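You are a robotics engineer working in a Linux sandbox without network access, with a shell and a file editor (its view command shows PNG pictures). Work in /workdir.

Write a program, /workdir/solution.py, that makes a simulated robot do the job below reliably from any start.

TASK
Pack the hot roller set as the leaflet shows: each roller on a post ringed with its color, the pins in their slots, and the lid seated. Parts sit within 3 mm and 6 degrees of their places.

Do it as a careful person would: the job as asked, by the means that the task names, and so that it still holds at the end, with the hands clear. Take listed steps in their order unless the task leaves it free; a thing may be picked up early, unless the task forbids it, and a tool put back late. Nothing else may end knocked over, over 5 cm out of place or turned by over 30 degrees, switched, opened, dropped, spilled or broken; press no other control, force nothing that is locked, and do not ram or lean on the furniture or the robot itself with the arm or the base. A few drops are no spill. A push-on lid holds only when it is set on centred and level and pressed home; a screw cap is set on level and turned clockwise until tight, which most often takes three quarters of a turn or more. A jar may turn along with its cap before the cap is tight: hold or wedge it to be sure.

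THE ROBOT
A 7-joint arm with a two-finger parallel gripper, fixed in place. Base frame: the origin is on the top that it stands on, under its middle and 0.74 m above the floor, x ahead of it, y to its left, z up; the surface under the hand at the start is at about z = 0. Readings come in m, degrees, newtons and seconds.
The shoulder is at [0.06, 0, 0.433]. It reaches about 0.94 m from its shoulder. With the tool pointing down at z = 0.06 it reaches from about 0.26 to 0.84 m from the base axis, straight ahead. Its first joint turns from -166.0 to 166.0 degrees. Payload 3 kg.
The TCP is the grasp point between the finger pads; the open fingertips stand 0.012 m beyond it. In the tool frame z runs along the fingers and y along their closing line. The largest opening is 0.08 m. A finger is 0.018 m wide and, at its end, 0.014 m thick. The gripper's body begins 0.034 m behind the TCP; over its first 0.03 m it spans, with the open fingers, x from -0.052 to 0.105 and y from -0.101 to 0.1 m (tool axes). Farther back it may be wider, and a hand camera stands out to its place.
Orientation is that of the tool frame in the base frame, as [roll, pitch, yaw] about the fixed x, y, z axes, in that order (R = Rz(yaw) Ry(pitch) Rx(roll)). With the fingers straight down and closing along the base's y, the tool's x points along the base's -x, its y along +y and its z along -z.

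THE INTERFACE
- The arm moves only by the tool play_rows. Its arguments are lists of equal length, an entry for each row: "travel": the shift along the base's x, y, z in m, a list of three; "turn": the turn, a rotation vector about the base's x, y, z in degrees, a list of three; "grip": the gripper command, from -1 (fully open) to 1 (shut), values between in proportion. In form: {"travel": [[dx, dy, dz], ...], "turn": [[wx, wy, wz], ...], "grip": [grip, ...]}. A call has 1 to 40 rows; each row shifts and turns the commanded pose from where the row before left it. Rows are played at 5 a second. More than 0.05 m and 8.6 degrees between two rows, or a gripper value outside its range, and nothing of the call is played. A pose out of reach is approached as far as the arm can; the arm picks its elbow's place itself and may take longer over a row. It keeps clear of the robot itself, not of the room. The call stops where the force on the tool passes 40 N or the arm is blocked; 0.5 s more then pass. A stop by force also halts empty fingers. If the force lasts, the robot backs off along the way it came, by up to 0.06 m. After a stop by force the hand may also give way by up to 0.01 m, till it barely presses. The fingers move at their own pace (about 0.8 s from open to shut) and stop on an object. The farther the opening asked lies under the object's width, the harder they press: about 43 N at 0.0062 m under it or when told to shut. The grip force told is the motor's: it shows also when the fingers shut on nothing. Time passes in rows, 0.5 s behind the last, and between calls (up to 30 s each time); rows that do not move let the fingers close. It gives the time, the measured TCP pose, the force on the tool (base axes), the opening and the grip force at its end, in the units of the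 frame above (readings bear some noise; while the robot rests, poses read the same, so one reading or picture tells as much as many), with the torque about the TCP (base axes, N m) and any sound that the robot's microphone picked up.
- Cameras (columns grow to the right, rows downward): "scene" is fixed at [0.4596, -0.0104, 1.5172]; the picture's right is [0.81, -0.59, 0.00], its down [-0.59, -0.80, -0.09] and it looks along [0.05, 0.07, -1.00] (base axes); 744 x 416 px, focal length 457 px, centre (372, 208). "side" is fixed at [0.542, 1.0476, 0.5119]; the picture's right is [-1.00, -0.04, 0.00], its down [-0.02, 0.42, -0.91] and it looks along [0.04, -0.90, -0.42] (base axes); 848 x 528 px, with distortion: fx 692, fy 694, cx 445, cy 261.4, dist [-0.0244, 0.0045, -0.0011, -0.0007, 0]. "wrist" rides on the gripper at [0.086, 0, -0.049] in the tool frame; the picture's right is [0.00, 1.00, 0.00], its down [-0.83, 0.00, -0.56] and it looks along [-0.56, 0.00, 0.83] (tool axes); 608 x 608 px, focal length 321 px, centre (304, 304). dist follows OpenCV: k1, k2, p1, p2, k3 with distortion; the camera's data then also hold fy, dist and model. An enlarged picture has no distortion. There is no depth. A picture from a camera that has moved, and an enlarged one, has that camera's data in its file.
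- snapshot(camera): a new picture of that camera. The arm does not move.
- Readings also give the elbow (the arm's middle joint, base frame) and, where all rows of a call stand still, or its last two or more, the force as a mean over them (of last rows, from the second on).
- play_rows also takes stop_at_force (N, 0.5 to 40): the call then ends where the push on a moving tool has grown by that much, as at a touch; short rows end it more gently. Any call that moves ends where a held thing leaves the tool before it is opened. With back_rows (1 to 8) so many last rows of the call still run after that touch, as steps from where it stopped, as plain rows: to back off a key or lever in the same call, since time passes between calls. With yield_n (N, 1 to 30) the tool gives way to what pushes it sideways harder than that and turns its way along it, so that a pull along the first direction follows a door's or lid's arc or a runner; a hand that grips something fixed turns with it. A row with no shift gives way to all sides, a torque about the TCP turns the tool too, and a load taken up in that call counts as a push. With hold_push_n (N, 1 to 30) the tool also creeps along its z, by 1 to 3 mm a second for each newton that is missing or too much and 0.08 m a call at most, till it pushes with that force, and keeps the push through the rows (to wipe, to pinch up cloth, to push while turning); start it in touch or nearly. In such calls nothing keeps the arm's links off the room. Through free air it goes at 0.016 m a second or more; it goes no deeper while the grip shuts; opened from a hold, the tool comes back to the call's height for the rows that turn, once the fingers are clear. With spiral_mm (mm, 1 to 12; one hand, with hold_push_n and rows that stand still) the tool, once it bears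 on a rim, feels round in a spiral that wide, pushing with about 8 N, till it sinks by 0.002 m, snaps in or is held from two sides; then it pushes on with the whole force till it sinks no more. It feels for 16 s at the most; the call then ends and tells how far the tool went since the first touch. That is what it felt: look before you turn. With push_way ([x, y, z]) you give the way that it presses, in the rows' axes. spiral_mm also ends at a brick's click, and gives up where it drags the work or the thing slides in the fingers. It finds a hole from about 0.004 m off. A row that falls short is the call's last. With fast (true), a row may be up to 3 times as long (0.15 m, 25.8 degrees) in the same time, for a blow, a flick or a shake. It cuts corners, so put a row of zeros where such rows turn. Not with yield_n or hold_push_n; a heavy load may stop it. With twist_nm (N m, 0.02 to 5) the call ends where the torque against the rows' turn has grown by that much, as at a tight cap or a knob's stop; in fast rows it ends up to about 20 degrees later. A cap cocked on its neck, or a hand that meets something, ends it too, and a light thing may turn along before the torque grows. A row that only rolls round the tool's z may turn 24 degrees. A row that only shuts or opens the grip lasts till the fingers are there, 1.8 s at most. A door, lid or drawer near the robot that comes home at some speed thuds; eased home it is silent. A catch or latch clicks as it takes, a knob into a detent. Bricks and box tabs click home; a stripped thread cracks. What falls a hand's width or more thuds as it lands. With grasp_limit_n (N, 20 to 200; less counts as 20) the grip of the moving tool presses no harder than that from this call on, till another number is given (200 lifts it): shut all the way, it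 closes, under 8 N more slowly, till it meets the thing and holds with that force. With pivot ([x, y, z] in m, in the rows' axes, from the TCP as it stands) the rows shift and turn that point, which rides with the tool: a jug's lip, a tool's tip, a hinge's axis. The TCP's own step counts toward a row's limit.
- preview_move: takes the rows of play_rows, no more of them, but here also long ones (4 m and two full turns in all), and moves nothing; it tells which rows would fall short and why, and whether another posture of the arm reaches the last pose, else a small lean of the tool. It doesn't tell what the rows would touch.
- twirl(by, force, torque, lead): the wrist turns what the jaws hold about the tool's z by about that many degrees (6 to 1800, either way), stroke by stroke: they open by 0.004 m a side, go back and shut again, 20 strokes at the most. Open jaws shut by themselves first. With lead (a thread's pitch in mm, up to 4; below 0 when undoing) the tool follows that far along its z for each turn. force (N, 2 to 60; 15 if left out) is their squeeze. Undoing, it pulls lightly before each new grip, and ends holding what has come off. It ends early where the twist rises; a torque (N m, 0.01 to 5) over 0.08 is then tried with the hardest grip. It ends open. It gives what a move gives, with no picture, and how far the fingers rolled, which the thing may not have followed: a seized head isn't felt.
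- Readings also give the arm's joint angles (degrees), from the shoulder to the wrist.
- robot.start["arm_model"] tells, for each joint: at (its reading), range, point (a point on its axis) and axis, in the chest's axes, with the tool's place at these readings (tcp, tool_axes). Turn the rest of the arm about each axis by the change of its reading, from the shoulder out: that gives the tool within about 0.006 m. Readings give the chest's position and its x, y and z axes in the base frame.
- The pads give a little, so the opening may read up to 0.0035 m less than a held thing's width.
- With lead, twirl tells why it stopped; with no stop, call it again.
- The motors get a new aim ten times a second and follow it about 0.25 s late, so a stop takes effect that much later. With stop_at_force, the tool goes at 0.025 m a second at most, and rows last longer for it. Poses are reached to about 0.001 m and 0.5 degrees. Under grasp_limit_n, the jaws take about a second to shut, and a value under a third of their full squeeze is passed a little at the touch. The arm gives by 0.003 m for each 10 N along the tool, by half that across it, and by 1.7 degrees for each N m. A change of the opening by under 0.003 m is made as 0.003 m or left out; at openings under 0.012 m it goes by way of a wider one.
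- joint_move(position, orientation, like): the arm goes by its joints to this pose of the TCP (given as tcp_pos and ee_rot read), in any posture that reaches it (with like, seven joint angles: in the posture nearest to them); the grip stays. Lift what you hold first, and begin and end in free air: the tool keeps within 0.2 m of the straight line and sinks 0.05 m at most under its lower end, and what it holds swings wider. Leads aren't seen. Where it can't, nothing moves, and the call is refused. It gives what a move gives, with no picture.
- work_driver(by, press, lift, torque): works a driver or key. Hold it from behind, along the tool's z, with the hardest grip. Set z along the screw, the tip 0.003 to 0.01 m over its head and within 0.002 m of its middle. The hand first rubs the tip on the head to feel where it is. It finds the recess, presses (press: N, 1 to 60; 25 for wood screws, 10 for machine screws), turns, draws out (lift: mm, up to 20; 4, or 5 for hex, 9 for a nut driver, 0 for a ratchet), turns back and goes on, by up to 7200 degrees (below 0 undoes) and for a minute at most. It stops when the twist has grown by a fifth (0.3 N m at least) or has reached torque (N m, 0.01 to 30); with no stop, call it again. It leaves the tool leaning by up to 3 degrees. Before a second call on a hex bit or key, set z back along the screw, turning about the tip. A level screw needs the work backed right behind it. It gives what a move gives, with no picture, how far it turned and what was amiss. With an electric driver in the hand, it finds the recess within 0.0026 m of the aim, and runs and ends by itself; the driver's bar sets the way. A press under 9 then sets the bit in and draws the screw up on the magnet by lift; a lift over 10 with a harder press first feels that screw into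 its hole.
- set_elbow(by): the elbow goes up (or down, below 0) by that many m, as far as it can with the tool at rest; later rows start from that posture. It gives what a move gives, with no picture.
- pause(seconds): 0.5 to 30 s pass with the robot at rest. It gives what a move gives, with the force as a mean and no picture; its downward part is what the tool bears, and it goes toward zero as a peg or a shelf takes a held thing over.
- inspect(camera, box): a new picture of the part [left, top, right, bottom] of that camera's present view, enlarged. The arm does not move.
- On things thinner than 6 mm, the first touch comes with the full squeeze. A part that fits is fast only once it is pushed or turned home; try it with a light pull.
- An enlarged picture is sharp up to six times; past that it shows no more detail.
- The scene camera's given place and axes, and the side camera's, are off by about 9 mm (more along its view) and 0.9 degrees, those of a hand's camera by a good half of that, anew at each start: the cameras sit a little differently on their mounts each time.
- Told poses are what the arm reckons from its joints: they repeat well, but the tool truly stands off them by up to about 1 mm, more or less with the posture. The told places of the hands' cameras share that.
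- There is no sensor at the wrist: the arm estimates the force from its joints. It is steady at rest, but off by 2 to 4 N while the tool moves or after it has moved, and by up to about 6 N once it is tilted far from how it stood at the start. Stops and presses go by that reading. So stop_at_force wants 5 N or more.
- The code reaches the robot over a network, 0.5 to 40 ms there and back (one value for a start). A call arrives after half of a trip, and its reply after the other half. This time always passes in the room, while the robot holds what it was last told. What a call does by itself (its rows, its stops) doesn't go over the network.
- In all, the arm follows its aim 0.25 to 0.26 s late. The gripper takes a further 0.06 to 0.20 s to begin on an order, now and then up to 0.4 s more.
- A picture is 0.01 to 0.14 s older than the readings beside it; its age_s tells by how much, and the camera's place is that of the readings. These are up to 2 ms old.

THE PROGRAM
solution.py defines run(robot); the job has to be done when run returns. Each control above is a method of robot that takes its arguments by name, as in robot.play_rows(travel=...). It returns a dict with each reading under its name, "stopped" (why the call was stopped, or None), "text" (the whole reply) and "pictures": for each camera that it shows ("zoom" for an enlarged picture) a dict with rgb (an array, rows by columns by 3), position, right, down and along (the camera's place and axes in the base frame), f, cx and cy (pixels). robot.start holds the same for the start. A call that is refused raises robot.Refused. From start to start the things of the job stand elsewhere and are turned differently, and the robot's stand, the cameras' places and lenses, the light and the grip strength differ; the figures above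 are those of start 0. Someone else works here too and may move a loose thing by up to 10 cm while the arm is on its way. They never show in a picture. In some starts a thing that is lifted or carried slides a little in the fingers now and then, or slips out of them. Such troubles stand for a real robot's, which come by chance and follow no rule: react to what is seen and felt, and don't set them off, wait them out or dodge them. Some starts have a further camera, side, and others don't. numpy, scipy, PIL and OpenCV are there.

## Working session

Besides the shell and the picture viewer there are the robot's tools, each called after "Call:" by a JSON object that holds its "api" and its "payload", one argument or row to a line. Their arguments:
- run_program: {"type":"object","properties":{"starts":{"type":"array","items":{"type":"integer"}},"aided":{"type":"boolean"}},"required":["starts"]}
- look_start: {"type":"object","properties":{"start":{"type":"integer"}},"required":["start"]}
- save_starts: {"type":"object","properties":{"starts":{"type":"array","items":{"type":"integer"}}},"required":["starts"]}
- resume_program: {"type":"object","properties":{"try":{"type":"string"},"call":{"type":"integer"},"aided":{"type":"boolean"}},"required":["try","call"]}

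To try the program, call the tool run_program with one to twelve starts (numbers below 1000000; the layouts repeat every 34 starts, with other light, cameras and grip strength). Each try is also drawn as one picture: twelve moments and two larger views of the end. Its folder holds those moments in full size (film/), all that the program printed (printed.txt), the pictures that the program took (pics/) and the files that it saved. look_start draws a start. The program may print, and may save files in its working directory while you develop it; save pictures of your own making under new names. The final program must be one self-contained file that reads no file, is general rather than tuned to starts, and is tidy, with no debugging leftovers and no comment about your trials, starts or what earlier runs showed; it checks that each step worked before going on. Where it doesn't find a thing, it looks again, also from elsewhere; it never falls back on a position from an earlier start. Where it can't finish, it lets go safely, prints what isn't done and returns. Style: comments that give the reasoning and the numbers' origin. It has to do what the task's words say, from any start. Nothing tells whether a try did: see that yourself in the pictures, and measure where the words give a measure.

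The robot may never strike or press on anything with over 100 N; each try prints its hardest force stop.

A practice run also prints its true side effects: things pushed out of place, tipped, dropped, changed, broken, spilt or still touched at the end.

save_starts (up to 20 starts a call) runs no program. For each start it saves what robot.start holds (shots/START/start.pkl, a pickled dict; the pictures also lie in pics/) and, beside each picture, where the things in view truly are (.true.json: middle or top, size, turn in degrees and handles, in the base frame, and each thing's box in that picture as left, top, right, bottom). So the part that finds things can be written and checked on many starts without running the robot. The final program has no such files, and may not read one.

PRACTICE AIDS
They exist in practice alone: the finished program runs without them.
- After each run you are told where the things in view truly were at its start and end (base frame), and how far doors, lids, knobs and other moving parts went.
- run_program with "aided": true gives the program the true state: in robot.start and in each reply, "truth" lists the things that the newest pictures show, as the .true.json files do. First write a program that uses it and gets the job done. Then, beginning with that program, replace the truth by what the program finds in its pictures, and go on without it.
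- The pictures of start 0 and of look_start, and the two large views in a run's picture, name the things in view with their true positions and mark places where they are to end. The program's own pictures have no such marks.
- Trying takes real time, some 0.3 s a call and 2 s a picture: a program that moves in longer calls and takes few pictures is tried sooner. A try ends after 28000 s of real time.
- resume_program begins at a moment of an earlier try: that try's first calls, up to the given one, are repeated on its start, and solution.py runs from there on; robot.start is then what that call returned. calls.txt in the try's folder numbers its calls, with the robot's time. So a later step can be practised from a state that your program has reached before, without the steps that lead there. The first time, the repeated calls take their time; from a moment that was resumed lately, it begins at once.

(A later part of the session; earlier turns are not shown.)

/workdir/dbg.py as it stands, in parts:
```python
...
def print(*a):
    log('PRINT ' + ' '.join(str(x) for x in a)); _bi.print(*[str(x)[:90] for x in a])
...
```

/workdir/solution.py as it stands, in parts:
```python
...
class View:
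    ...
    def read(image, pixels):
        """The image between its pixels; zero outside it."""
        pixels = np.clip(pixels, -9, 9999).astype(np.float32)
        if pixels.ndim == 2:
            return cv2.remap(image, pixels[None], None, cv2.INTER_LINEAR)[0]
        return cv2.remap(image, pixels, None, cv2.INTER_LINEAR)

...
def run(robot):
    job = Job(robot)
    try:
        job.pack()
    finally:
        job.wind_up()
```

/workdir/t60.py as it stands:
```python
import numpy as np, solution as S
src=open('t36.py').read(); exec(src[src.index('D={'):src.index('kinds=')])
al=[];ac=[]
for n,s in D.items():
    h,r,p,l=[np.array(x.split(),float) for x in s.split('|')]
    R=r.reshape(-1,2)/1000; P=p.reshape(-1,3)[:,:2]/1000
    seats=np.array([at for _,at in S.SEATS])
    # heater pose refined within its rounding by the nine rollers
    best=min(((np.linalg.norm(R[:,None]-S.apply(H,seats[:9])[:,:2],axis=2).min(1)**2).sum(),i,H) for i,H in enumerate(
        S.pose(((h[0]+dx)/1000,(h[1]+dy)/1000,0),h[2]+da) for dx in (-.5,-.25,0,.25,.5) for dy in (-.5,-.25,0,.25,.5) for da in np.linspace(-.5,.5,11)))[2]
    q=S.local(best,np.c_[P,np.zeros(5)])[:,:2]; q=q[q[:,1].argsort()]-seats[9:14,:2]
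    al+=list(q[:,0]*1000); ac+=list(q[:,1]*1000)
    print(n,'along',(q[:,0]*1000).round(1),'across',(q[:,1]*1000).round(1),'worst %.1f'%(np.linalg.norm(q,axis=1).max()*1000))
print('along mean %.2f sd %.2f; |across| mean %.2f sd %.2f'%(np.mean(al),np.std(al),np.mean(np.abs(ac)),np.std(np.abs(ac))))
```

Call:
{"api": "run_program", "payload": {
  "starts": [266,267,268,269,270,271,272,273,274,275,276,277]
}}

```text
start 266: the program ran to its end; ended at 609 s after 398 calls; force stops 0; side effects: none; picture: runs/085_start266/film.png
truly, at the start (base frame, m): roller heater middle [0.271, 0.303, 0.046], turned -94.0 degrees; jumbo roller middle [0.471, 0.075, 0.031], turned -174.0 degrees; jumbo roller middle [0.275, -0.078, 0.031], turned -158.0 degrees; jumbo roller middle [0.309, -0.216, 0.031], turned 92.0 degrees; jumbo roller middle [0.414, 0.162, 0.031], turned -82.0 degrees; large roller middle [0.183, 0.082, 0.031], turned 62.0 degrees; large roller middle [0.427, -0.099, 0.031], turned -26.0 degrees; large roller middle [0.439, 0.324, 0.031], turned 107.0 degrees; small roller middle [0.272, 0.024, 0.031], turned -35.0 degrees; small roller middle [0.334, -0.048, 0.031], turned -26.0 degrees; roller pin middle [0.192, 0.543, 0.035], turned -97.0 degrees; roller pin middle [0.222, 0.539, 0.035], turned -97.0 degrees; roller pin middle [0.252, 0.535, 0.035], turned -97.0 degrees; roller pin middle [0.278, 0.532, 0.035], turned -97.0 degrees; roller pin middle [0.308, 0.529, 0.035], turned -97.0 degrees; roller lid middle [0.366, 0.699, 0.051], turned -173.0 degrees
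truly, at the end (base frame, m): roller heater middle [0.271, 0.303, 0.046], turned -94.0 degrees; jumbo roller middle [0.298, 0.246, 0.077], turned -133.0 degrees; jumbo roller middle [0.302, 0.302, 0.077], turned -87.0 degrees; jumbo roller middle [0.306, 0.357, 0.077], turned 178.0 degrees; jumbo roller middle [0.31, 0.411, 0.077], turned -41.0 degrees; large roller middle [0.243, 0.42, 0.077], turned 178.0 degrees; large roller middle [0.24, 0.373, 0.077], turned 93.0 degrees; large roller middle [0.237, 0.326, 0.077], turned 163.0 degrees; small roller middle [0.233, 0.282, 0.077], turned 6.0 degrees; small roller middle [0.231, 0.241, 0.077], turned 14.0 degrees; roller pin middle [0.262, 0.191, 0.08], turned -94.0 degrees; roller pin middle [0.309, 0.187, 0.08], turned 86.0 degrees; roller pin middle [0.215, 0.194, 0.08], turned -94.0 degrees; roller pin middle [0.288, 0.189, 0.08], turned -94.0 degrees; roller pin middle [0.24, 0.192, 0.08], turned -94.0 degrees; roller lid middle [0.27, 0.304, 0.09], turned -94.0 degrees
Setback: the lid slipped out of the fingers.
Done: all rollers and pins are packed and the lid is seated.

start 267: the program ran to its end; ended at 727 s after 430 calls; force stops 0; side effects: none; picture: runs/085_start267/film.png
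truly, at the start (base frame, m): roller heater middle [0.121, 0.374, 0.046], turned -3.0 degrees; jumbo roller middle [0.213, 0.211, 0.031], turned -28.0 degrees; jumbo roller middle [0.452, 0.218, 0.031], turned -54.0 degrees; jumbo roller middle [0.412, 0.093, 0.031], turned 87.0 degrees; jumbo roller middle [0.294, 0.088, 0.031], turned 93.0 degrees; large roller middle [0.368, -0.084, 0.031], turned 93.0 degrees; large roller middle [0.201, -0.186, 0.031], turned -171.0 degrees; large roller middle [0.374, -0.167, 0.031], turned -169.0 degrees; small roller middle [0.456, 0.007, 0.031], turned 65.0 degrees; small roller middle [0.314, -0.062, 0.031], turned -44.0 degrees; roller pin middle [0.35, 0.487, 0.035], turned -51.0 degrees; roller pin middle [0.374, 0.505, 0.035], turned -51.0 degrees; roller pin middle [0.397, 0.524, 0.035], turned -51.0 degrees; roller pin middle [0.418, 0.541, 0.035], turned -51.0 degrees; roller pin middle [0.441, 0.56, 0.035], turned -51.0 degrees; roller lid middle [0.314, 0.721, 0.051], turned 2.0 degrees
truly, at the end (base frame, m): roller heater middle [0.121, 0.374, 0.046], turned -3.0 degrees; jumbo roller middle [0.013, 0.412, 0.077], turned 59.0 degrees; jumbo roller middle [0.123, 0.407, 0.077], turned 33.0 degrees; jumbo roller middle [0.068, 0.409, 0.077], turned -171.0 degrees; jumbo roller middle [0.178, 0.403, 0.077], turned 135.0 degrees; large roller middle [0.053, 0.343, 0.077], turned 121.0 degrees; large roller middle [0.005, 0.346, 0.077], turned -8.0 degrees; large roller middle [0.099, 0.341, 0.077], turned -128.0 degrees; small roller middle [0.184, 0.336, 0.077], turned -164.0 degrees; small roller middle [0.143, 0.338, 0.077], turned -49.0 degrees; roller pin middle [0.231, 0.322, 0.08], turned 177.0 degrees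; roller pin middle [0.233, 0.343, 0.08], turned 177.0 degrees; roller pin middle [0.233, 0.367, 0.08], turned 177.0 degrees; roller pin middle [0.235, 0.391, 0.08], turned 177.0 degrees; roller pin middle [0.236, 0.415, 0.08], turned -3.0 degrees; roller lid middle [0.12, 0.375, 0.09], turned 177.0 degrees
Setback: the small roller slipped out of the fingers.
Done: all rollers and pins are packed and the lid is seated.

start 268: the program ran to its end; ended at 641 s after 403 calls; force stops 0; side effects: none; picture: runs/085_start268/film.png
truly, at the start (base frame, m): roller heater middle [0.372, 0.096, 0.046], turned 116.0 degrees; jumbo roller middle [0.46, -0.161, 0.031], turned -37.0 degrees; jumbo roller middle [0.21, -0.045, 0.031], turned -89.0 degrees; jumbo roller middle [0.215, -0.391, 0.031], turned 34.0 degrees; jumbo roller middle [0.359, -0.142, 0.031], turned 35.0 degrees; large roller middle [0.133, -0.429, 0.031], turned 5.0 degrees; large roller middle [0.272, -0.205, 0.031], turned 42.0 degrees; large roller middle [0.062, -0.272, 0.031], turned -65.0 degrees; small roller middle [0.207, -0.306, 0.031], turned -145.0 degrees; small roller middle [0.102, -0.313, 0.031], turned -38.0 degrees; roller pin middle [0.559, 0.163, 0.035], turned -139.0 degrees; roller pin middle [0.578, 0.14, 0.035], turned -139.0 degrees; roller pin middle [0.598, 0.117, 0.035], turned -139.0 degrees; roller pin middle [0.615, 0.097, 0.035], turned -139.0 degrees; roller pin middle [0.635, 0.074, 0.035], turned -139.0 degrees; roller lid middle [0.753, 0.278, 0.051], turned 76.0 degrees
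truly, at the end (base frame, m): roller heater middle [0.372, 0.096, 0.046], turned 116.0 degrees; jumbo roller middle [0.343, 0.082, 0.077], turned 49.0 degrees; jumbo roller middle [0.32, 0.132, 0.077], turned -18.0 degrees; jumbo roller middle [0.367, 0.032, 0.077], turned 149.0 degrees; jumbo roller middle [0.39, -0.017, 0.077], turned 15.0 degrees; large roller middle [0.433, 0.051, 0.077], turned 129.0 degrees; large roller middle [0.453, 0.008, 0.077], turned 39.0 degrees; large roller middle [0.412, 0.093, 0.077], turned -23.0 degrees; small roller middle [0.393, 0.132, 0.077], turned -17.0 degrees; small roller middle [0.376, 0.169, 0.077], turned 107.0 degrees; roller pin middle [0.368, 0.219, 0.08], turned -64.0 degrees; roller pin middle [0.281, 0.178, 0.08], turned -64.0 degrees; roller pin middle [0.344, 0.208, 0.08], turned -64.0 degrees; roller pin middle [0.322, 0.197, 0.08], turned -64.0 degrees; roller pin middle [0.303, 0.188, 0.08], turned -64.0 degrees; roller lid middle [0.373, 0.095, 0.09], turned 116.0 degrees
Done: all rollers and pins are packed and the lid is seated.

start 269: the program ran to its end; ended at 687 s after 415 calls; force stops 0; side effects: none; picture: runs/085_start269/film.png
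truly, at the start (base frame, m): roller heater middle [0.413, -0.015, 0.046], turned -46.0 degrees; jumbo roller middle [0.71, -0.195, 0.031], turned 60.0 degrees; jumbo roller middle [0.308, -0.109, 0.031], turned 11.0 degrees; jumbo roller middle [0.579, -0.308, 0.031], turned -44.0 degrees; jumbo roller middle [0.744, -0.117, 0.031], turned -60.0 degrees; large roller middle [0.511, 0.091, 0.031], turned -92.0 degrees; large roller middle [0.635, -0.151, 0.031], turned -131.0 degrees; large roller middle [0.782, -0.387, 0.031], turned -125.0 degrees; small roller middle [0.673, -0.082, 0.031], turned 118.0 degrees; small roller middle [0.821, -0.135, 0.031], turned 127.0 degrees; roller pin middle [0.245, 0.128, 0.035], turned -48.0 degrees; roller pin middle [0.267, 0.148, 0.035], turned -48.0 degrees; roller pin middle [0.29, 0.168, 0.035], turned -48.0 degrees; roller pin middle [0.309, 0.186, 0.035], turned -48.0 degrees; roller pin middle [0.332, 0.206, 0.035], turned -48.0 degrees; roller lid middle [0.247, 0.361, 0.051], turned -151.0 degrees
truly, at the end (base frame, m): roller heater middle [0.413, -0.015, 0.046], turned -46.0 degrees; jumbo roller middle [0.399, 0.047, 0.077], turned 75.0 degrees; jumbo roller middle [0.36, 0.087, 0.077], turned 12.0 degrees; jumbo roller middle [0.437, 0.007, 0.077], turned -29.0 degrees; jumbo roller middle [0.475, -0.032, 0.077], turned -76.0 degrees; large roller middle [0.308, 0.043, 0.077], turned -108.0 degrees; large roller middle [0.341, 0.009, 0.077], turned -149.0 degrees; large roller middle [0.374, -0.024, 0.077], turned -21.0 degrees; small roller middle [0.405, -0.056, 0.077], turned 89.0 degrees; small roller middle [0.433, -0.086, 0.077], turned 35.0 degrees; roller pin middle [0.474, -0.114, 0.08],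 turned -46.0 degrees; roller pin middle [0.493, -0.095, 0.08], turned -46.0 degrees; roller pin middle [0.509, -0.08, 0.08], turned -46.0 degrees; roller pin middle [0.526, -0.063, 0.08], turned -46.0 degrees; roller pin middle [0.457, -0.13, 0.08], turned 134.0 degrees; roller lid middle [0.414, -0.015, 0.09], turned 134.0 degrees
Done: all rollers and pins are packed and the lid is seated.

start 270: the program ran to its end; ended at 629 s after 389 calls; force stops 0; side effects: none; picture: runs/085_start270/film.png
truly, at the start (base frame, m): roller heater middle [0.421, -0.106, 0.046], turned 80.0 degrees; jumbo roller middle [-0.017, -0.347, 0.031], turned -71.0 degrees; jumbo roller middle [-0.033, -0.264, 0.031], turned -88.0 degrees; jumbo roller middle [0.111, -0.247, 0.031], turned 42.0 degrees; jumbo roller middle [0.328, -0.325, 0.031], turned 77.0 degrees; large roller middle [0.235, -0.415, 0.031], turned 161.0 degrees; large roller middle [0.255, -0.334, 0.031], turned 10.0 degrees; large roller middle [0.505, -0.383, 0.031], turned -146.0 degrees; small roller middle [0.11, -0.447, 0.031], turned -119.0 degrees; small roller middle [0.34, -0.414, 0.031], turned 147.0 degrees; roller pin middle [0.629, -0.33, 0.035], turned 152.0 degrees; roller pin middle [0.615, -0.357, 0.035], turned 152.0 degrees; roller pin middle [0.601, -0.383, 0.035], turned 152.0 degrees; roller pin middle [0.588, -0.407, 0.035], turned 152.0 degrees; roller pin middle [0.574, -0.433, 0.035], turned 152.0 degrees; roller lid middle [0.827, -0.3, 0.051], turned 111.0 degrees
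truly, at the end (base frame, m): roller heater middle [0.421, -0.106, 0.046], turned 80.0 degrees; jumbo roller middle [0.389, -0.101, 0.077], turned 39.0 degrees; jumbo roller middle [0.379, -0.155, 0.077], turned 37.0 degrees; jumbo roller middle [0.369, -0.209, 0.077], turned 92.0 degrees; jumbo roller middle [0.399, -0.047, 0.077], turned 172.0 degrees; large roller middle [0.435, -0.225, 0.077], turned 167.0 degrees; large roller middle [0.443, -0.178, 0.077], turned -16.0 degrees; large roller middle [0.452, -0.133, 0.077], turned 157.0 degrees; small roller middle [0.46, -0.09, 0.077], turned -9.0 degrees; small roller middle [0.467, -0.049, 0.077], turned -134.0 degrees; roller pin middle [0.393, 0.013, 0.08], turned -100.0 degrees; roller pin middle [0.416, 0.009, 0.08], turned -100.0 degrees; roller pin middle [0.442, 0.005, 0.08], turned -100.0 degrees; roller pin middle [0.466, 0.0, 0.08], turned -100.0 degrees; roller pin middle [0.487, -0.004, 0.08], turned -100.0 degrees; roller lid middle [0.421, -0.107, 0.09], turned -100.0 degrees
Done: all rollers and pins are packed and the lid is seated.

start 271: the program ran to its end; ended at 606 s after 394 calls; force stops 0; side effects: none; picture: runs/085_start271/film.png
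truly, at the start (base frame, m): roller heater middle [0.514, 0.26, 0.046], turned -33.0 degrees; jumbo roller middle [0.31, 0.201, 0.031], turned -56.0 degrees; jumbo roller middle [0.382, -0.082, 0.031], turned 71.0 degrees; jumbo roller middle [0.461, 0.024, 0.031], turned -155.0 degrees; jumbo roller middle [0.284, 0.003, 0.031], turned -58.0 degrees; large roller middle [0.612, 0.024, 0.031], turned 121.0 degrees; large roller middle [0.503, -0.156, 0.031], turned 143.0 degrees; large roller middle [0.264, 0.143, 0.031], turned -52.0 degrees; small roller middle [0.719, 0.151, 0.031], turned -7.0 degrees; small roller middle [0.477, -0.084, 0.031], turned 93.0 degrees; roller pin middle [0.673, 0.377, 0.035], turned -144.0 degrees; roller pin middle [0.691, 0.353, 0.035], turned -144.0 degrees; roller pin middle [0.709, 0.329, 0.035], turned -144.0 degrees; roller pin middle [0.725, 0.307, 0.035], turned -144.0 degrees; roller pin middle [0.742, 0.283, 0.035], turned -144.0 degrees; roller lid middle [0.766, 0.514, 0.051], turned -29.0 degrees
truly, at the end (base frame, m): roller heater middle [0.514, 0.26, 0.046], turned -33.0 degrees; jumbo roller middle [0.531, 0.286, 0.077], turned -103.0 degrees; jumbo roller middle [0.439, 0.346, 0.077], turned 174.0 degrees; jumbo roller middle [0.577, 0.256, 0.077], turned -174.0 degrees; jumbo roller middle [0.486, 0.317, 0.077], turned -16.0 degrees; large roller middle [0.399, 0.293, 0.077], turned -138.0 degrees; large roller middle [0.438, 0.267, 0.077], turned 139.0 degrees; large roller middle [0.478, 0.242, 0.077], turned -70.0 degrees; small roller middle [0.515, 0.217, 0.077], turned -41.0 degrees; small roller middle [0.549, 0.194, 0.077], turned -166.0 degrees; roller pin middle [0.581, 0.157, 0.08], turned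 147.0 degrees; roller pin middle [0.62, 0.217, 0.08], turned 147.0 degrees; roller pin middle [0.607, 0.197, 0.08], turned -33.0 degrees; roller pin middle [0.594, 0.177, 0.08], turned -33.0 degrees; roller pin middle [0.634, 0.237, 0.08], turned 147.0 degrees; roller lid middle [0.513, 0.261, 0.09], turned -33.0 degrees
Done: all rollers and pins are packed and the lid is seated.

start 272: the program ran to its end; ended at 673 s after 403 calls; force stops 0; side effects: none; picture: runs/085_start272/film.png
truly, at the start (base frame, m): roller heater middle [0.527, 0.205, 0.046], turned 138.0 degrees; jumbo roller middle [0.533, -0.122, 0.031], turned -173.0 degrees; jumbo roller middle [0.678, -0.003, 0.031], turned 80.0 degrees; jumbo roller middle [0.577, -0.043, 0.031], turned -25.0 degrees; jumbo roller middle [0.393, -0.036, 0.031], turned -174.0 degrees; large roller middle [0.501, -0.294, 0.031], turned -152.0 degrees; large roller middle [0.195, -0.226, 0.031], turned 10.0 degrees; large roller middle [0.23, -0.022, 0.031], turned -23.0 degrees; small roller middle [0.271, 0.096, 0.031], turned 64.0 degrees; small roller middle [0.37, -0.336, 0.031], turned 129.0 degrees; roller pin middle [0.66, 0.386, 0.035], turned -160.0 degrees; roller pin middle [0.67, 0.357, 0.035], turned -160.0 degrees; roller pin middle [0.68, 0.329, 0.035], turned -160.0 degrees; roller pin middle [0.689, 0.304, 0.035], turned -160.0 degrees; roller pin middle [0.7, 0.276, 0.035], turned -160.0 degrees; roller lid middle [0.817, 0.433, 0.051], turned 134.0 degrees
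truly, at the end (base frame, m): roller heater middle [0.527, 0.205, 0.046], turned 138.0 degrees; jumbo roller middle [0.588, 0.107, 0.077], turned -169.0 degrees; jumbo roller middle [0.465, 0.217, 0.077], turned 129.0 degrees; jumbo roller middle [0.506, 0.18, 0.077], turned -37.0 degrees; jumbo roller middle [0.547, 0.144, 0.077], turned 174.0 degrees; large roller middle [0.6, 0.186, 0.077], turned -148.0 degrees; large roller middle [0.566, 0.217, 0.077], turned 150.0 degrees; large roller middle [0.636, 0.155, 0.077], turned -35.0 degrees; small roller middle [0.503, 0.274, 0.077], turned 112.0 degrees; small roller middle [0.533, 0.246, 0.077], turned 148.0 degrees; roller pin middle [0.458, 0.297, 0.08], turned -42.0 degrees; roller pin middle [0.475, 0.316, 0.08], turned -42.0 degrees; roller pin middle [0.428, 0.262, 0.08], turned -42.0 degrees; roller pin middle [0.444, 0.281, 0.08], turned -42.0 degrees; roller pin middle [0.412, 0.244, 0.08], turned -42.0 degrees; roller lid middle [0.528, 0.203, 0.09], turned 138.0 degrees
Done: all rollers and pins are packed and the lid is seated.

start 273: the program ran to its end; ended at 596 s after 385 calls; force stops 0; side effects: none; picture: runs/085_start273/film.png
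truly, at the start (base frame, m): roller heater middle [0.173, 0.376, 0.046], turned -16.0 degrees; jumbo roller middle [0.216, -0.134, 0.031], turned 2.0 degrees; jumbo roller middle [0.407, 0.306, 0.031], turned -171.0 degrees; jumbo roller middle [0.288, 0.002, 0.031], turned 146.0 degrees; jumbo roller middle [0.433, -0.062, 0.031], turned 144.0 degrees; large roller middle [0.19, 0.107, 0.031], turned 39.0 degrees; large roller middle [0.35, 0.09, 0.031], turned -168.0 degrees; large roller middle [0.433, 0.388, 0.031], turned 4.0 degrees; small roller middle [0.302, 0.143, 0.031], turned -113.0 degrees; small roller middle [0.375, 0.161, 0.031], turned -25.0 degrees; roller pin middle [0.279, 0.545, 0.035], turned -75.0 degrees; roller pin middle [0.308, 0.553, 0.035], turned -75.0 degrees; roller pin middle [0.337, 0.561, 0.035], turned -75.0 degrees; roller pin middle [0.363, 0.568, 0.035], turned -75.0 degrees; roller pin middle [0.392, 0.576, 0.035], turned -75.0 degrees; roller lid middle [0.333, 0.721, 0.051], turned -171.0 degrees
truly, at the end (base frame, m): roller heater middle [0.173, 0.376, 0.046], turned -16.0 degrees; jumbo roller middle [0.129, 0.421, 0.077], turned 136.0 degrees; jumbo roller middle [0.182, 0.407, 0.077], turned -112.0 degrees; jumbo roller middle [0.235, 0.39, 0.077], turned -155.0 degrees; jumbo roller middle [0.077, 0.436, 0.077], turned -112.0 degrees; large roller middle [0.054, 0.373, 0.077], turned -142.0 degrees; large roller middle [0.099, 0.361, 0.077], turned 176.0 degrees; large roller middle [0.144, 0.347, 0.077], turned -27.0 degrees; small roller middle [0.226, 0.324, 0.077], turned -25.0 degrees; small roller middle [0.187, 0.335, 0.077], turned 63.0 degrees; roller pin middle [0.268, 0.297, 0.08], turned -16.0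 degrees; roller pin middle [0.275, 0.322, 0.08], turned -16.0 degrees; roller pin middle [0.295, 0.392, 0.08], turned -16.0 degrees; roller pin middle [0.281, 0.343, 0.08], turned -16.0 degrees; roller pin middle [0.288, 0.366, 0.08], turned -16.0 degrees; roller lid middle [0.174, 0.376, 0.09], turned -16.0 degrees
Done: all rollers and pins are packed and the lid is seated.

start 274: the program ran to its end; ended at 586 s after 382 calls; force stops 0; side effects: none; picture: runs/085_start274/film.png
truly, at the start (base frame, m): roller heater middle [0.272, 0.189, 0.046], turned -94.0 degrees; jumbo roller middle [0.167, -0.252, 0.031], turned -147.0 degrees; jumbo roller middle [0.329, -0.335, 0.031], turned 145.0 degrees; jumbo roller middle [0.354, -0.047, 0.031], turned -169.0 degrees; jumbo roller middle [0.449, 0.07, 0.031], turned -179.0 degrees; large roller middle [0.371, -0.14, 0.031], turned 111.0 degrees; large roller middle [0.446, -0.023, 0.031], turned -68.0 degrees; large roller middle [0.127, 0.247, 0.031], turned -125.0 degrees; small roller middle [0.435, -0.169, 0.031], turned 90.0 degrees; small roller middle [0.485, -0.232, 0.031], turned 112.0 degrees; roller pin middle [0.289, 0.426, 0.035], turned -97.0 degrees; roller pin middle [0.319, 0.422, 0.035], turned -97.0 degrees; roller pin middle [0.349, 0.419, 0.035], turned -97.0 degrees; roller pin middle [0.375, 0.415, 0.035], turned -97.0 degrees; roller pin middle [0.405, 0.412, 0.035], turned -97.0 degrees; roller lid middle [0.401, 0.638, 0.051], turned 125.0 degrees
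truly, at the end (base frame, m): roller heater middle [0.272, 0.189, 0.046], turned -94.0 degrees; jumbo roller middle [0.304, 0.186, 0.077], turned -47.0 degrees; jumbo roller middle [0.308, 0.241, 0.077], turned -114.0 degrees; jumbo roller middle [0.312, 0.296, 0.077], turned -113.0 degrees; jumbo roller middle [0.299, 0.132, 0.077], turned -153.0 degrees; large roller middle [0.245, 0.305, 0.077], turned -133.0 degrees; large roller middle [0.238, 0.212, 0.077], turned 19.0 degrees; large roller middle [0.241, 0.259, 0.077], turned -115.0 degrees; small roller middle [0.233, 0.126, 0.077], turned 147.0 degrees; small roller middle [0.235, 0.167, 0.077], turned -162.0 degrees; roller pin middle [0.241, 0.078, 0.08], turned -94.0 degrees; roller pin middle [0.217, 0.08, 0.08], turned -93.0 degrees; roller pin middle [0.289, 0.075, 0.08], turned -94.0 degrees; roller pin middle [0.265, 0.076, 0.08], turned -94.0 degrees; roller pin middle [0.313, 0.073, 0.08], turned -94.0 degrees; roller lid middle [0.272, 0.188, 0.09], turned 86.0 degrees
Done: all rollers and pins are packed and the lid is seated.

start 275: the program ran to its end; ended at 588 s after 383 calls; force stops 0; side effects: none; picture: runs/085_start275/film.png
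truly, at the start (base frame, m): roller heater middle [0.393, 0.244, 0.046], turned 83.0 degrees; jumbo roller middle [0.21, -0.203, 0.031], turned -71.0 degrees; jumbo roller middle [0.252, 0.339, 0.031], turned 156.0 degrees; jumbo roller middle [0.191, 0.266, 0.031], turned 5.0 degrees; jumbo roller middle [0.193, -0.015, 0.031], turned 131.0 degrees; large roller middle [0.271, 0.005, 0.031], turned -131.0 degrees; large roller middle [0.334, -0.091, 0.031], turned -42.0 degrees; large roller middle [0.382, -0.022, 0.031], turned -171.0 degrees; small roller middle [0.141, 0.347, 0.031], turned -140.0 degrees; small roller middle [0.273, -0.108, 0.031], turned 6.0 degrees; roller pin middle [0.31, 0.464, 0.035], turned -87.0 degrees; roller pin middle [0.34, 0.466, 0.035], turned -87.0 degrees; roller pin middle [0.37, 0.467, 0.035], turned -87.0 degrees; roller pin middle [0.397, 0.469, 0.035], turned -87.0 degrees; roller pin middle [0.427, 0.471, 0.035], turned -87.0 degrees; roller lid middle [0.313, 0.712, 0.051], turned -70.0 degrees
truly, at the end (base frame, m): roller heater middle [0.393, 0.244, 0.046], turned 83.0 degrees; jumbo roller middle [0.368, 0.303, 0.077], turned 26.0 degrees; jumbo roller middle [0.348, 0.139, 0.077], turned 103.0 degrees; jumbo roller middle [0.362, 0.248, 0.077], turned -137.0 degrees; jumbo roller middle [0.355, 0.194, 0.077], turned 48.0 degrees; large roller middle [0.426, 0.221, 0.077], turned -93.0 degrees; large roller middle [0.415, 0.127, 0.077], turned 70.0 degrees; large roller middle [0.42, 0.174, 0.077], turned -75.0 degrees; small roller middle [0.436, 0.305, 0.077], turned 154.0 degrees; small roller middle [0.431, 0.264, 0.077], turned 91.0 degrees; roller pin middle [0.36, 0.362, 0.08], turned -97.0 degrees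; roller pin middle [0.456, 0.351, 0.08], turned -97.0 degrees; roller pin middle [0.405, 0.356, 0.08], turned -97.0 degrees; roller pin middle [0.432, 0.354, 0.08], turned -97.0 degrees; roller pin middle [0.384, 0.359, 0.08], turned -97.0 degrees; roller lid middle [0.394, 0.244, 0.09], turned -97.0 degrees
Done: all rollers and pins are packed and the lid is seated.

start 276: the program ran to its end; ended at 608 s after 392 calls; force stops 0; side effects: none; picture: runs/085_start276/film.png
truly, at the start (base frame, m): roller heater middle [0.461, 0.064, 0.046], turned -132.0 degrees; jumbo roller middle [0.037, -0.18, 0.031], turned -43.0 degrees; jumbo roller middle [0.192, -0.188, 0.031], turned -65.0 degrees; jumbo roller middle [0.11, -0.267, 0.031], turned 111.0 degrees; jumbo roller middle [0.282, -0.271, 0.031], turned 177.0 degrees; large roller middle [0.575, -0.088, 0.031], turned -20.0 degrees; large roller middle [0.347, 0.222, 0.031], turned 165.0 degrees; large roller middle [0.263, -0.089, 0.031], turned -148.0 degrees; small roller middle [0.342, -0.315, 0.031], turned 57.0 degrees; small roller middle [0.621, -0.039, 0.031], turned -24.0 degrees; roller pin middle [0.59, 0.231, 0.035], turned -120.0 degrees; roller pin middle [0.617, 0.216, 0.035], turned -120.0 degrees; roller pin middle [0.643, 0.201, 0.035], turned -120.0 degrees; roller pin middle [0.666, 0.188, 0.035], turned -120.0 degrees; roller pin middle [0.692, 0.173, 0.035], turned -120.0 degrees; roller lid middle [0.786, 0.345, 0.051], turned -81.0 degrees
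truly, at the end (base frame, m): roller heater middle [0.461, 0.064, 0.046], turned -132.0 degrees; jumbo roller middle [0.449, 0.002, 0.077], turned 66.0 degrees; jumbo roller middle [0.557, 0.125, 0.077], turned -2.0 degrees; jumbo roller middle [0.485, 0.043, 0.077], turned -157.0 degrees; jumbo roller middle [0.521, 0.084, 0.077], turned -120.0 degrees; large roller middle [0.448, 0.103, 0.077], turned 58.0 degrees; large roller middle [0.511, 0.173, 0.077], turned -177.0 degrees; large roller middle [0.479, 0.138, 0.077], turned -85.0 degrees; small roller middle [0.391, 0.039, 0.077], turned 104.0 degrees; small roller middle [0.418, 0.07, 0.077], turned 9.0 degrees; roller pin middle [0.368, -0.005, 0.08], turned -132.0 degrees; roller pin middle [0.386, -0.021, 0.08], turned -132.0 degrees; roller pin middle [0.35, 0.011, 0.08], turned -132.0 degrees; roller pin middle [0.42, -0.052, 0.08], turned -132.0 degrees; roller pin middle [0.403, -0.035, 0.08], turned -132.0 degrees; roller lid middle [0.461, 0.065, 0.09], turned -132.0 degrees
Setback: the jumbo roller slipped out of the fingers.
Done: all rollers and pins are packed and the lid is seated.

start 277: the program ran to its end; ended at 595 s after 375 calls; force stops 0; side effects: none; picture: runs/085_start277/film.png
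truly, at the start (base frame, m): roller heater middle [0.451, -0.24, 0.046], turned 178.0 degrees; jumbo roller middle [-0.008, -0.31, 0.031], turned -31.0 degrees; jumbo roller middle [0.106, -0.385, 0.031], turned 7.0 degrees; jumbo roller middle [0.27, -0.386, 0.031], turned 153.0 degrees; jumbo roller middle [0.225, -0.288, 0.031], turned 132.0 degrees; large roller middle [0.373, -0.046, 0.031], turned 144.0 degrees; large roller middle [0.289, -0.102, 0.031], turned -144.0 degrees; large roller middle [0.466, -0.071, 0.031], turned 101.0 degrees; small roller middle [0.086, -0.268, 0.031], turned 8.0 degrees; small roller middle [0.167, -0.211, 0.031], turned -176.0 degrees; roller pin middle [0.673, -0.176, 0.035], turned -158.0 degrees; roller pin middle [0.684, -0.204, 0.035], turned -158.0 degrees; roller pin middle [0.695, -0.232, 0.035], turned -158.0 degrees; roller pin middle [0.705, -0.256, 0.035], turned -158.0 degrees; roller pin middle [0.717, -0.284, 0.035], turned -158.0 degrees; roller lid middle [0.889, -0.155, 0.051], turned 75.0 degrees
truly, at the end (base frame, m): roller heater middle [0.451, -0.24, 0.046], turned 178.0 degrees; jumbo roller middle [0.449, -0.272, 0.077], turned 29.0 degrees; jumbo roller middle [0.56, -0.276, 0.077], turned 66.0 degrees; jumbo roller middle [0.504, -0.274, 0.077], turned 180.0 degrees; jumbo roller middle [0.395, -0.271, 0.077], turned 160.0 degrees; large roller middle [0.566, -0.21, 0.077], turned 157.0 degrees; large roller middle [0.519, -0.208, 0.077], turned -117.0 degrees; large roller middle [0.473, -0.206, 0.077], turned 98.0 degrees; small roller middle [0.387, -0.203, 0.077], turned 36.0 degrees; small roller middle [0.428, -0.204, 0.077], turned -133.0 degrees; roller pin middle [0.34, -0.189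, 0.08], turned 178.0 degrees; roller pin middle [0.339, -0.213, 0.08], turned 178.0 degrees; roller pin middle [0.338, -0.237, 0.08], turned 178.0 degrees; roller pin middle [0.338, -0.261, 0.08], turned 178.0 degrees; roller pin middle [0.336, -0.285, 0.08], turned 178.0 degrees; roller lid middle [0.452, -0.241, 0.09], turned -2.0 degrees
Done: all rollers and pins are packed and the lid is seated.
```

```bash
cd /workdir && cp t36.py t36_079.py && python3 - <<'EOF'
s=open('t36.py').read()
D='''D={266:"271 303 -94|298 246 302 302 306 357 310 411 243 420 240 373 237 326 233 282 231 241|262 191 -94 309 187 86 215 194 -94 288 189 -94 240 192 -94|270 304 -94",
267:"121 374 -3|13 412 123 407 68 409 178 403 53 343 5 346 99 341 184 336 143 338|231 322 177 233 343 177 233 367 177 235 391 177 236 415 -3|120 375 177",
268:"372 96 116|343 82 320 132 367 32 390 -17 433 51 453 8 412 93 393 132 376 169|368 219 -64 281 178 -64 344 208 -64 322 197 -64 303 188 -64|373 95 116",
269:"413 -15 -46|399 47 360 87 437 7 475 -32 308 43 341 9 374 -24 405 -56 433 -86|474 -114 -46 493 -95 -46 509 -80 -46 526 -63 -46 457 -130 134|414 -15 134",
270:"421 -106 80|389 -101 379 -155 369 -209 399 -47 435 -225 443 -178 452 -133 460 -90 467 -49|393 13 -100 416 9 -100 442 5 -100 466 0 -100 487 -4 -100|421 -107 -100",
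271:"514 260 -33|531 286 439 346 577 256 486 317 399 293 438 267 478 242 515 217 549 194|581 157 147 620 217 147 607 197 -33 594 177 -33 634 237 147|513 261 -33",
272:"527 205 138|588 107 465 217 506 180 547 144 600 186 566 217 636 155 503 274 533 246|458 297 -42 475 316 -42 428 262 -42 444 281 -42 412 244 -42|528 203 138",
273:"173 376 -16|129 421 182 407 235 390 77 436 54 373 99 361 144 347 226 324 187 335|268 297 -16 275 322 -16 295 392 -16 281 343 -16 288 366 -16|174 376 -16",
274:"272 189 -94|304 186 308 241 312 296 299 132 245 305 238 212 241 259 233 126 235 167|241 78 -94 217 80 -93 289 75 -94 265 76 -94 313 73 -94|272 188 86",
275:"393 244 83|368 303 348 139 362 248 355 194 426 221 415 127 420 174 436 305 431 264|360 362 -97 456 351 -97 405 356 -97 432 354 -97 384 359 -97|394 244 -97",
276:"461 64 -132|449 2 557 125 485 43 521 84 448 103 511 173 479 138 391 39 418 70|368 -5 -132 386 -21 -132 350 11 -132 420 -52 -132 403 -35 -132|461 65 -132",
277:"451 -240 178|449 -272 560 -276 504 -274 395 -271 566 -210 519 -208 473 -206 387 -203 428 -204|340 -189 178 339 -213 178 338 -237 178 338 -261 178 336 -285 178|452 -241 -2"}
'''
open('t36.py','w').write(s[:s.index('D={')]+D+s[s.index('kinds='):])
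EOF
python3 t36.py; python3 t60.py; cp solution.py good_085.py
```

```text
266 seats used 15 worst mm: rollers 1.8 pins 2.4 lid 1.4 turn 0.0
267 seats used 15 worst mm: rollers 1.0 pins 2.4 lid 1.4 turn 0.0
268 seats used 15 worst mm: rollers 1.2 pins 1.8 lid 1.4 turn 0.0
269 seats used 15 worst mm: rollers 1.0 pins 2.4 lid 1.0 turn 0.0
270 seats used 15 worst mm: rollers 1.6 pins 2.3 lid 1.0 turn 0.0
271 seats used 15 worst mm: rollers 1.2 pins 2.5 lid 1.4 turn 0.0
272 seats used 15 worst mm: rollers 1.6 pins 1.9 lid 2.2 turn 0.0
273 seats used 15 worst mm: rollers 1.7 pins 2.2 lid 1.0 turn 0.0
274 seats used 15 worst mm: rollers 1.2 pins 1.5 lid 1.0 turn 1.0
275 seats used 15 worst mm: rollers 0.9 pins 2.1 lid 1.0 turn 0.0
276 seats used 15 worst mm: rollers 1.2 pins 2.1 lid 1.0 turn 0.0
277 seats used 15 worst mm: rollers 1.3 pins 1.9 lid 1.4 turn 0.0
266 along [-0.5 -0.2 -0.7 -0.5  0.1] across [ 0.1  1.2 -0.8  1.2 -1.7] worst 1.7
267 along [-0.6  0.3 -1.  -0.3 -0.6] across [ 1.5 -1.4 -1.4 -1.3 -1.3] worst 1.7
268 along [-0.2  0.2 -0.3 -0.2  0.2] across [-1.3  1.1  1.7 -1.3 -1.2] worst 1.7
269 along [ 0.2  0.5 -0.   0.3 -0.2] across [-0.4 -1.   1.8 -0.2 -0.2] worst 1.8
270 along [-0.7 -0.6  0.  -0.8 -1. ] across [ 1.3 -1.3 -0.8  1.5  0.9] worst 1.7
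271 along [-0.8 -0.9 -1.  -1.2 -0.4] across [-0.6 -0.8 -0.9 -1.1 -0.6] worst 1.6
272 along [-0.  -0.  -0.3 -1.  -1.1] across [-0.1  1.4 -1.4 -0.5 -0.5] worst 1.4
273 along [-0.5 -0.7 -0.7 -0.3 -0.8] across [-1.3  0.7 -1.5 -1.4  1.5] worst 1.7
274 along [-0.8 -0.5 -0.3 -1.1 -0.8] across [1.4 1.5 1.5 1.6 1.6] worst 1.9
275 along [-0.1  0.  -1.2 -0.7 -0.5] across [-1.4 -1.2  1.8 -1.  -0.8] worst 2.2
276 along [ 0.2  0.2  0.2 -0.6  0.8] across [ 0.5  0.6  0.7 -1.3 -1.3] worst 1.6
277 along [-0.4 -0.3 -0.2 -1.1  0. ] across [0.9 0.9 0.9 0.9 0.9] worst 1.4
along mean -0.39 sd 0.46; |across| mean 1.08 sd 0.43
```

View /workdir/runs/085_start266/film.png

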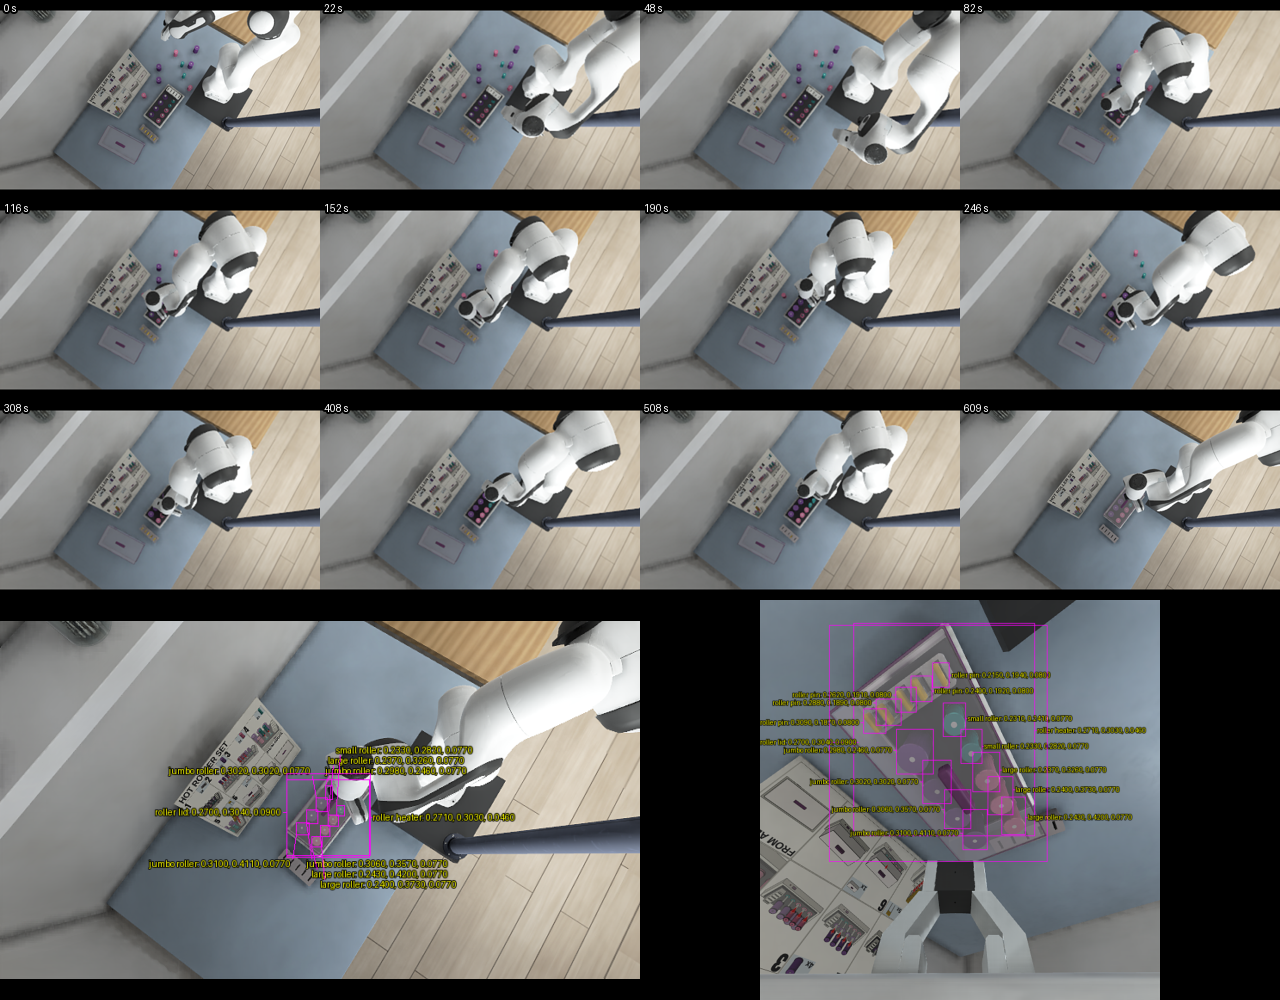

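View /workdir/runs/085_start267/film.png

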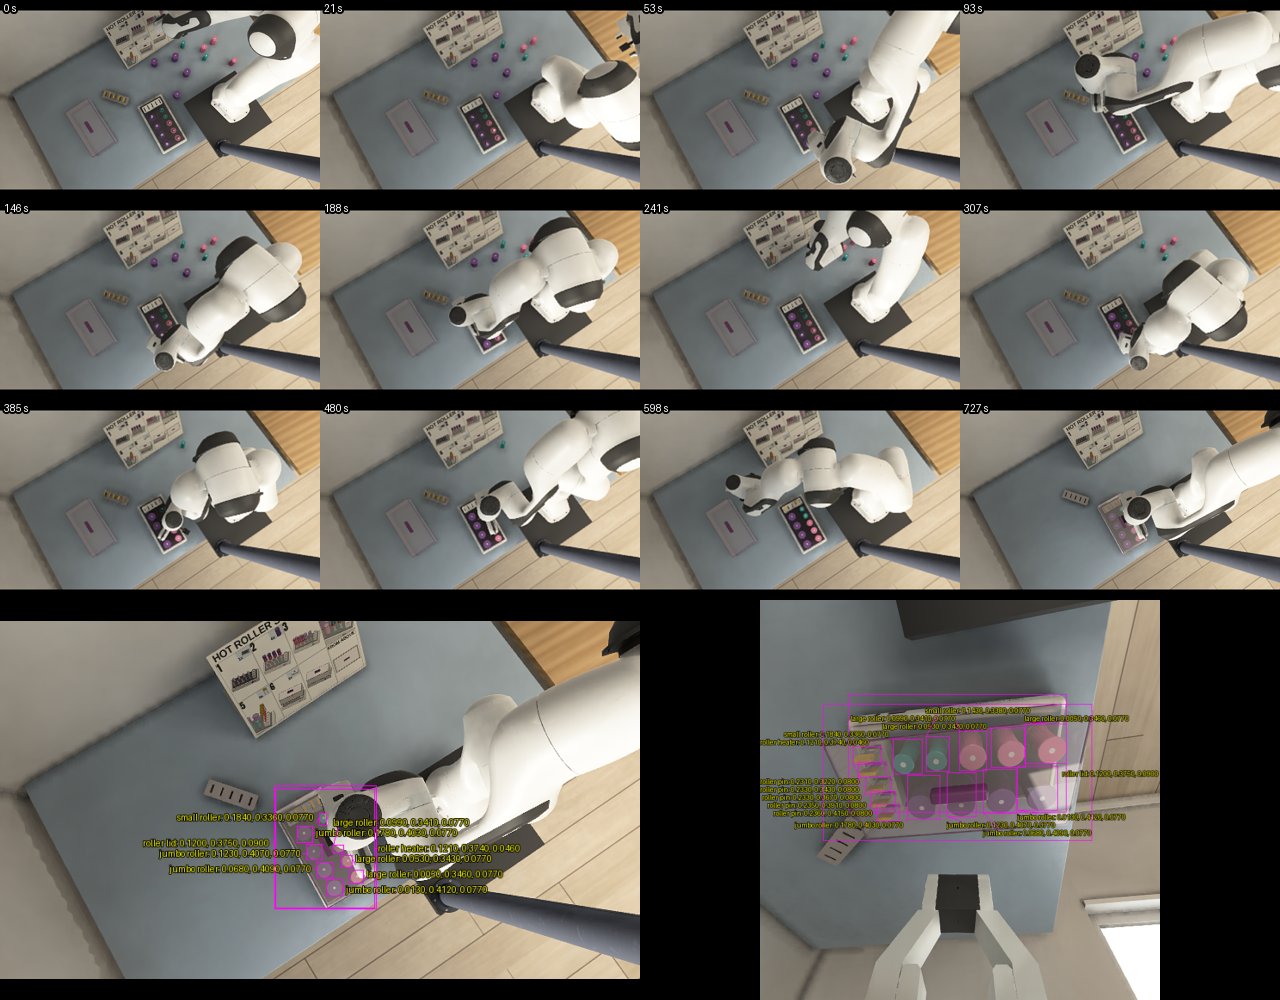

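```bash
cd /workdir && cat h213.py | cut -c1-240; ls runs | grep start213; cat runs/058_start213/printed.txt | cut -c1-160 | head -20; head -3 runs/058_start213/calls.txt
```

```text
import numpy as np, pickle, sys
heater, leaflet, rack, fr, mount, white = pickle.load(open('w213.pkl', 'rb'))
L = lambda a: 'np.array(%r)' % np.asarray(a).tolist()
src = ''.join(open('src/' + f).read() for f in sorted(__import__('os').listdir('src')) if f.endswith('.py'))
open('solution.py', 'w').write(src + f'''

def run(robot):
    job = Job(robot); w = job.world; arm = job.arm
    w.heater = {L(heater)}; w.leaflet = {L(leaflet)}; w.rack = {L(rack)}; w.filled = set(range(13))
    job.camera.mount = {L(mount)}; job.camera.white = np.float32({L(white)}); fr = {L(fr)}
    def show(t): print(t, arm.reading['tcp_pos'], arm.reading['wrist_force'], bool(arm.reading.get('stopped')))
''' + open(sys.argv[1]).read())
049_start213
050_start213
051_start213
052_start213
053_start213
054_start213
055_start213
056_start213
057_start213
058_start213
plan pin None True [0.482 0.229 0.036] [ 45. -15.  -0.] [0.466 0.21  0.036]
plan pin None True [0.479 0.223 0.02 ] [ 60. -15.   0.] [0.691 0.011 0.02 ]
plan pin None False [0.689 0.005 0.013] [-40.   0.   0.] [ 0.652 -0.102  0.014]
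plan pin 10 False [ 0.652 -0.103  0.016] [78. 30.  0.] [ 0.427 -0.085  0.103]
plan lid 14 False [0.078 0.424 0.097] [141.   0.   0.] [0.38  0.024 0.136]
Done: all rollers and pins are packed and the lid is seated.
1 1.4 s play_rows
2 1.4 s preview_move
3 5.3 s play_rows
```

```bash
cd /workdir && python3 - <<'EOF'
a=open('runs/049_start213/calls.txt').read().splitlines(); b=open('runs/058_start213/calls.txt').read().splitlines()
n=next(i for i,(x,y) in enumerate(zip(a,b)) if x!=y); print('\n'.join(a[n-6:n+3])); print('--'); print('\n'.join(b[n-6:n+3]))
s=open('runs/058_start213/solution.py').read(); t=s[s.rindex('def run(robot):'):]
print('\n'.join(l[:170] for l in t.splitlines()))
EOF
```

```text
  File "<stdin>", line 2, in <module>
StopIteration
```

```bash
cd /workdir && wc -l runs/0{49,50,51,52,53,54,55,56,57,58}_start213/calls.txt; python3 - <<'EOF'
R=lambda n: open('runs/%03d_start213/calls.txt'%n).read().splitlines()
a=R(49)
for k in range(50,59):
    b=R(k); n=next((i for i,(x,y) in enumerate(zip(a,b)) if x!=y), min(len(a),len(b))); print(k,'common with 049:',n, b[n-1:n+2])
s=open('runs/058_start213/solution.py').read(); t=s[s.rindex('def run(robot):'):]
print('\n'.join(l[:170] for l in t.splitlines()))
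EOF
```

```text
   506 runs/049_start213/calls.txt
   517 runs/050_start213/calls.txt
   517 runs/051_start213/calls.txt
   518 runs/052_start213/calls.txt
   529 runs/053_start213/calls.txt
   763 runs/054_start213/calls.txt
   835 runs/055_start213/calls.txt
   593 runs/056_start213/calls.txt
   599 runs/057_start213/calls.txt
   703 runs/058_start213/calls.txt
  6080 total
50 common with 049: 506 ['506 746.3 s play_rows', '507 747.0 s play_rows', '508 747.0 s preview_move']
51 common with 049: 506 ['506 746.3 s play_rows', '507 747.0 s play_rows', '508 747.0 s preview_move']
52 common with 049: 506 ['506 746.3 s play_rows', '507 747.0 s play_rows', '508 747.0 s preview_move']
53 common with 049: 506 ['506 746.3 s play_rows', '507 747.0 s play_rows', '508 747.0 s preview_move']
54 common with 049: 506 ['506 746.3 s play_rows', '507 748.2 s play_rows', '508 748.2 s preview_move']
55 common with 049: 506 ['506 746.3 s play_rows', '507 748.2 s play_rows', '508 748.2 s preview_move']
56 common with 049: 506 ['506 746.3 s play_rows', '507 748.2 s play_rows', '508 748.2 s preview_move']
57 common with 049: 506 ['506 746.3 s play_rows', '507 748.2 s play_rows', '508 748.2 s preview_move']
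58 common with 049: 506 ['506 746.3 s play_rows', '507 748.2 s play_rows', '508 748.2 s preview_move']
def run(robot):
    job = Job(robot); w = job.world; arm = job.arm
    w.heater = np.array([[0.6341080339107446, 0.7732444641443287, 0.0, 0.37932283700941877], [-0.7732444641443287, 0.6341080339107446, 0.0, 0.023494449247786542], [0.0, 0
    job.camera.mount = np.array([-0.004292223757144439, -0.005069991493040681, -0.0006629877569045271, -0.0016916392866228888, -0.0026534698702675033, -0.0032147493270608
    def show(t): print(t, arm.reading['tcp_pos'], arm.reading['wrist_force'], bool(arm.reading.get('stopped')))
    w.filled = set(range(9))
    for c in ((0.414, -0.093), (0.451, -0.063), (0.47, -0.048), (0.489, -0.033)):
        w.filled.add(min(range(9, 14), key=lambda i: np.linalg.norm(w.seat(i)[:2, 3] - c)))
    arm.move(job.bulk.lifted(arm.hand, LEAFLET_HEIGHT + 0.1))
    views = list(job.sweep())
    for view in views:
        w.update(view)
    job.planner.table = list(zip(views, table_likeness(views, w.heater)))
    job.surveyed = True; job.kind = 'pin'
    handle = job.handle
    def told(plan):
        print('plan', plan.kind, plan.seat, plan.rakes, plan.pick[:3, 3].round(3), angles(plan.pick).round(), plan.place[:3, 3].round(3)); handle(plan)
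    job.handle = told
    job.pack(); job.wind_up()
```

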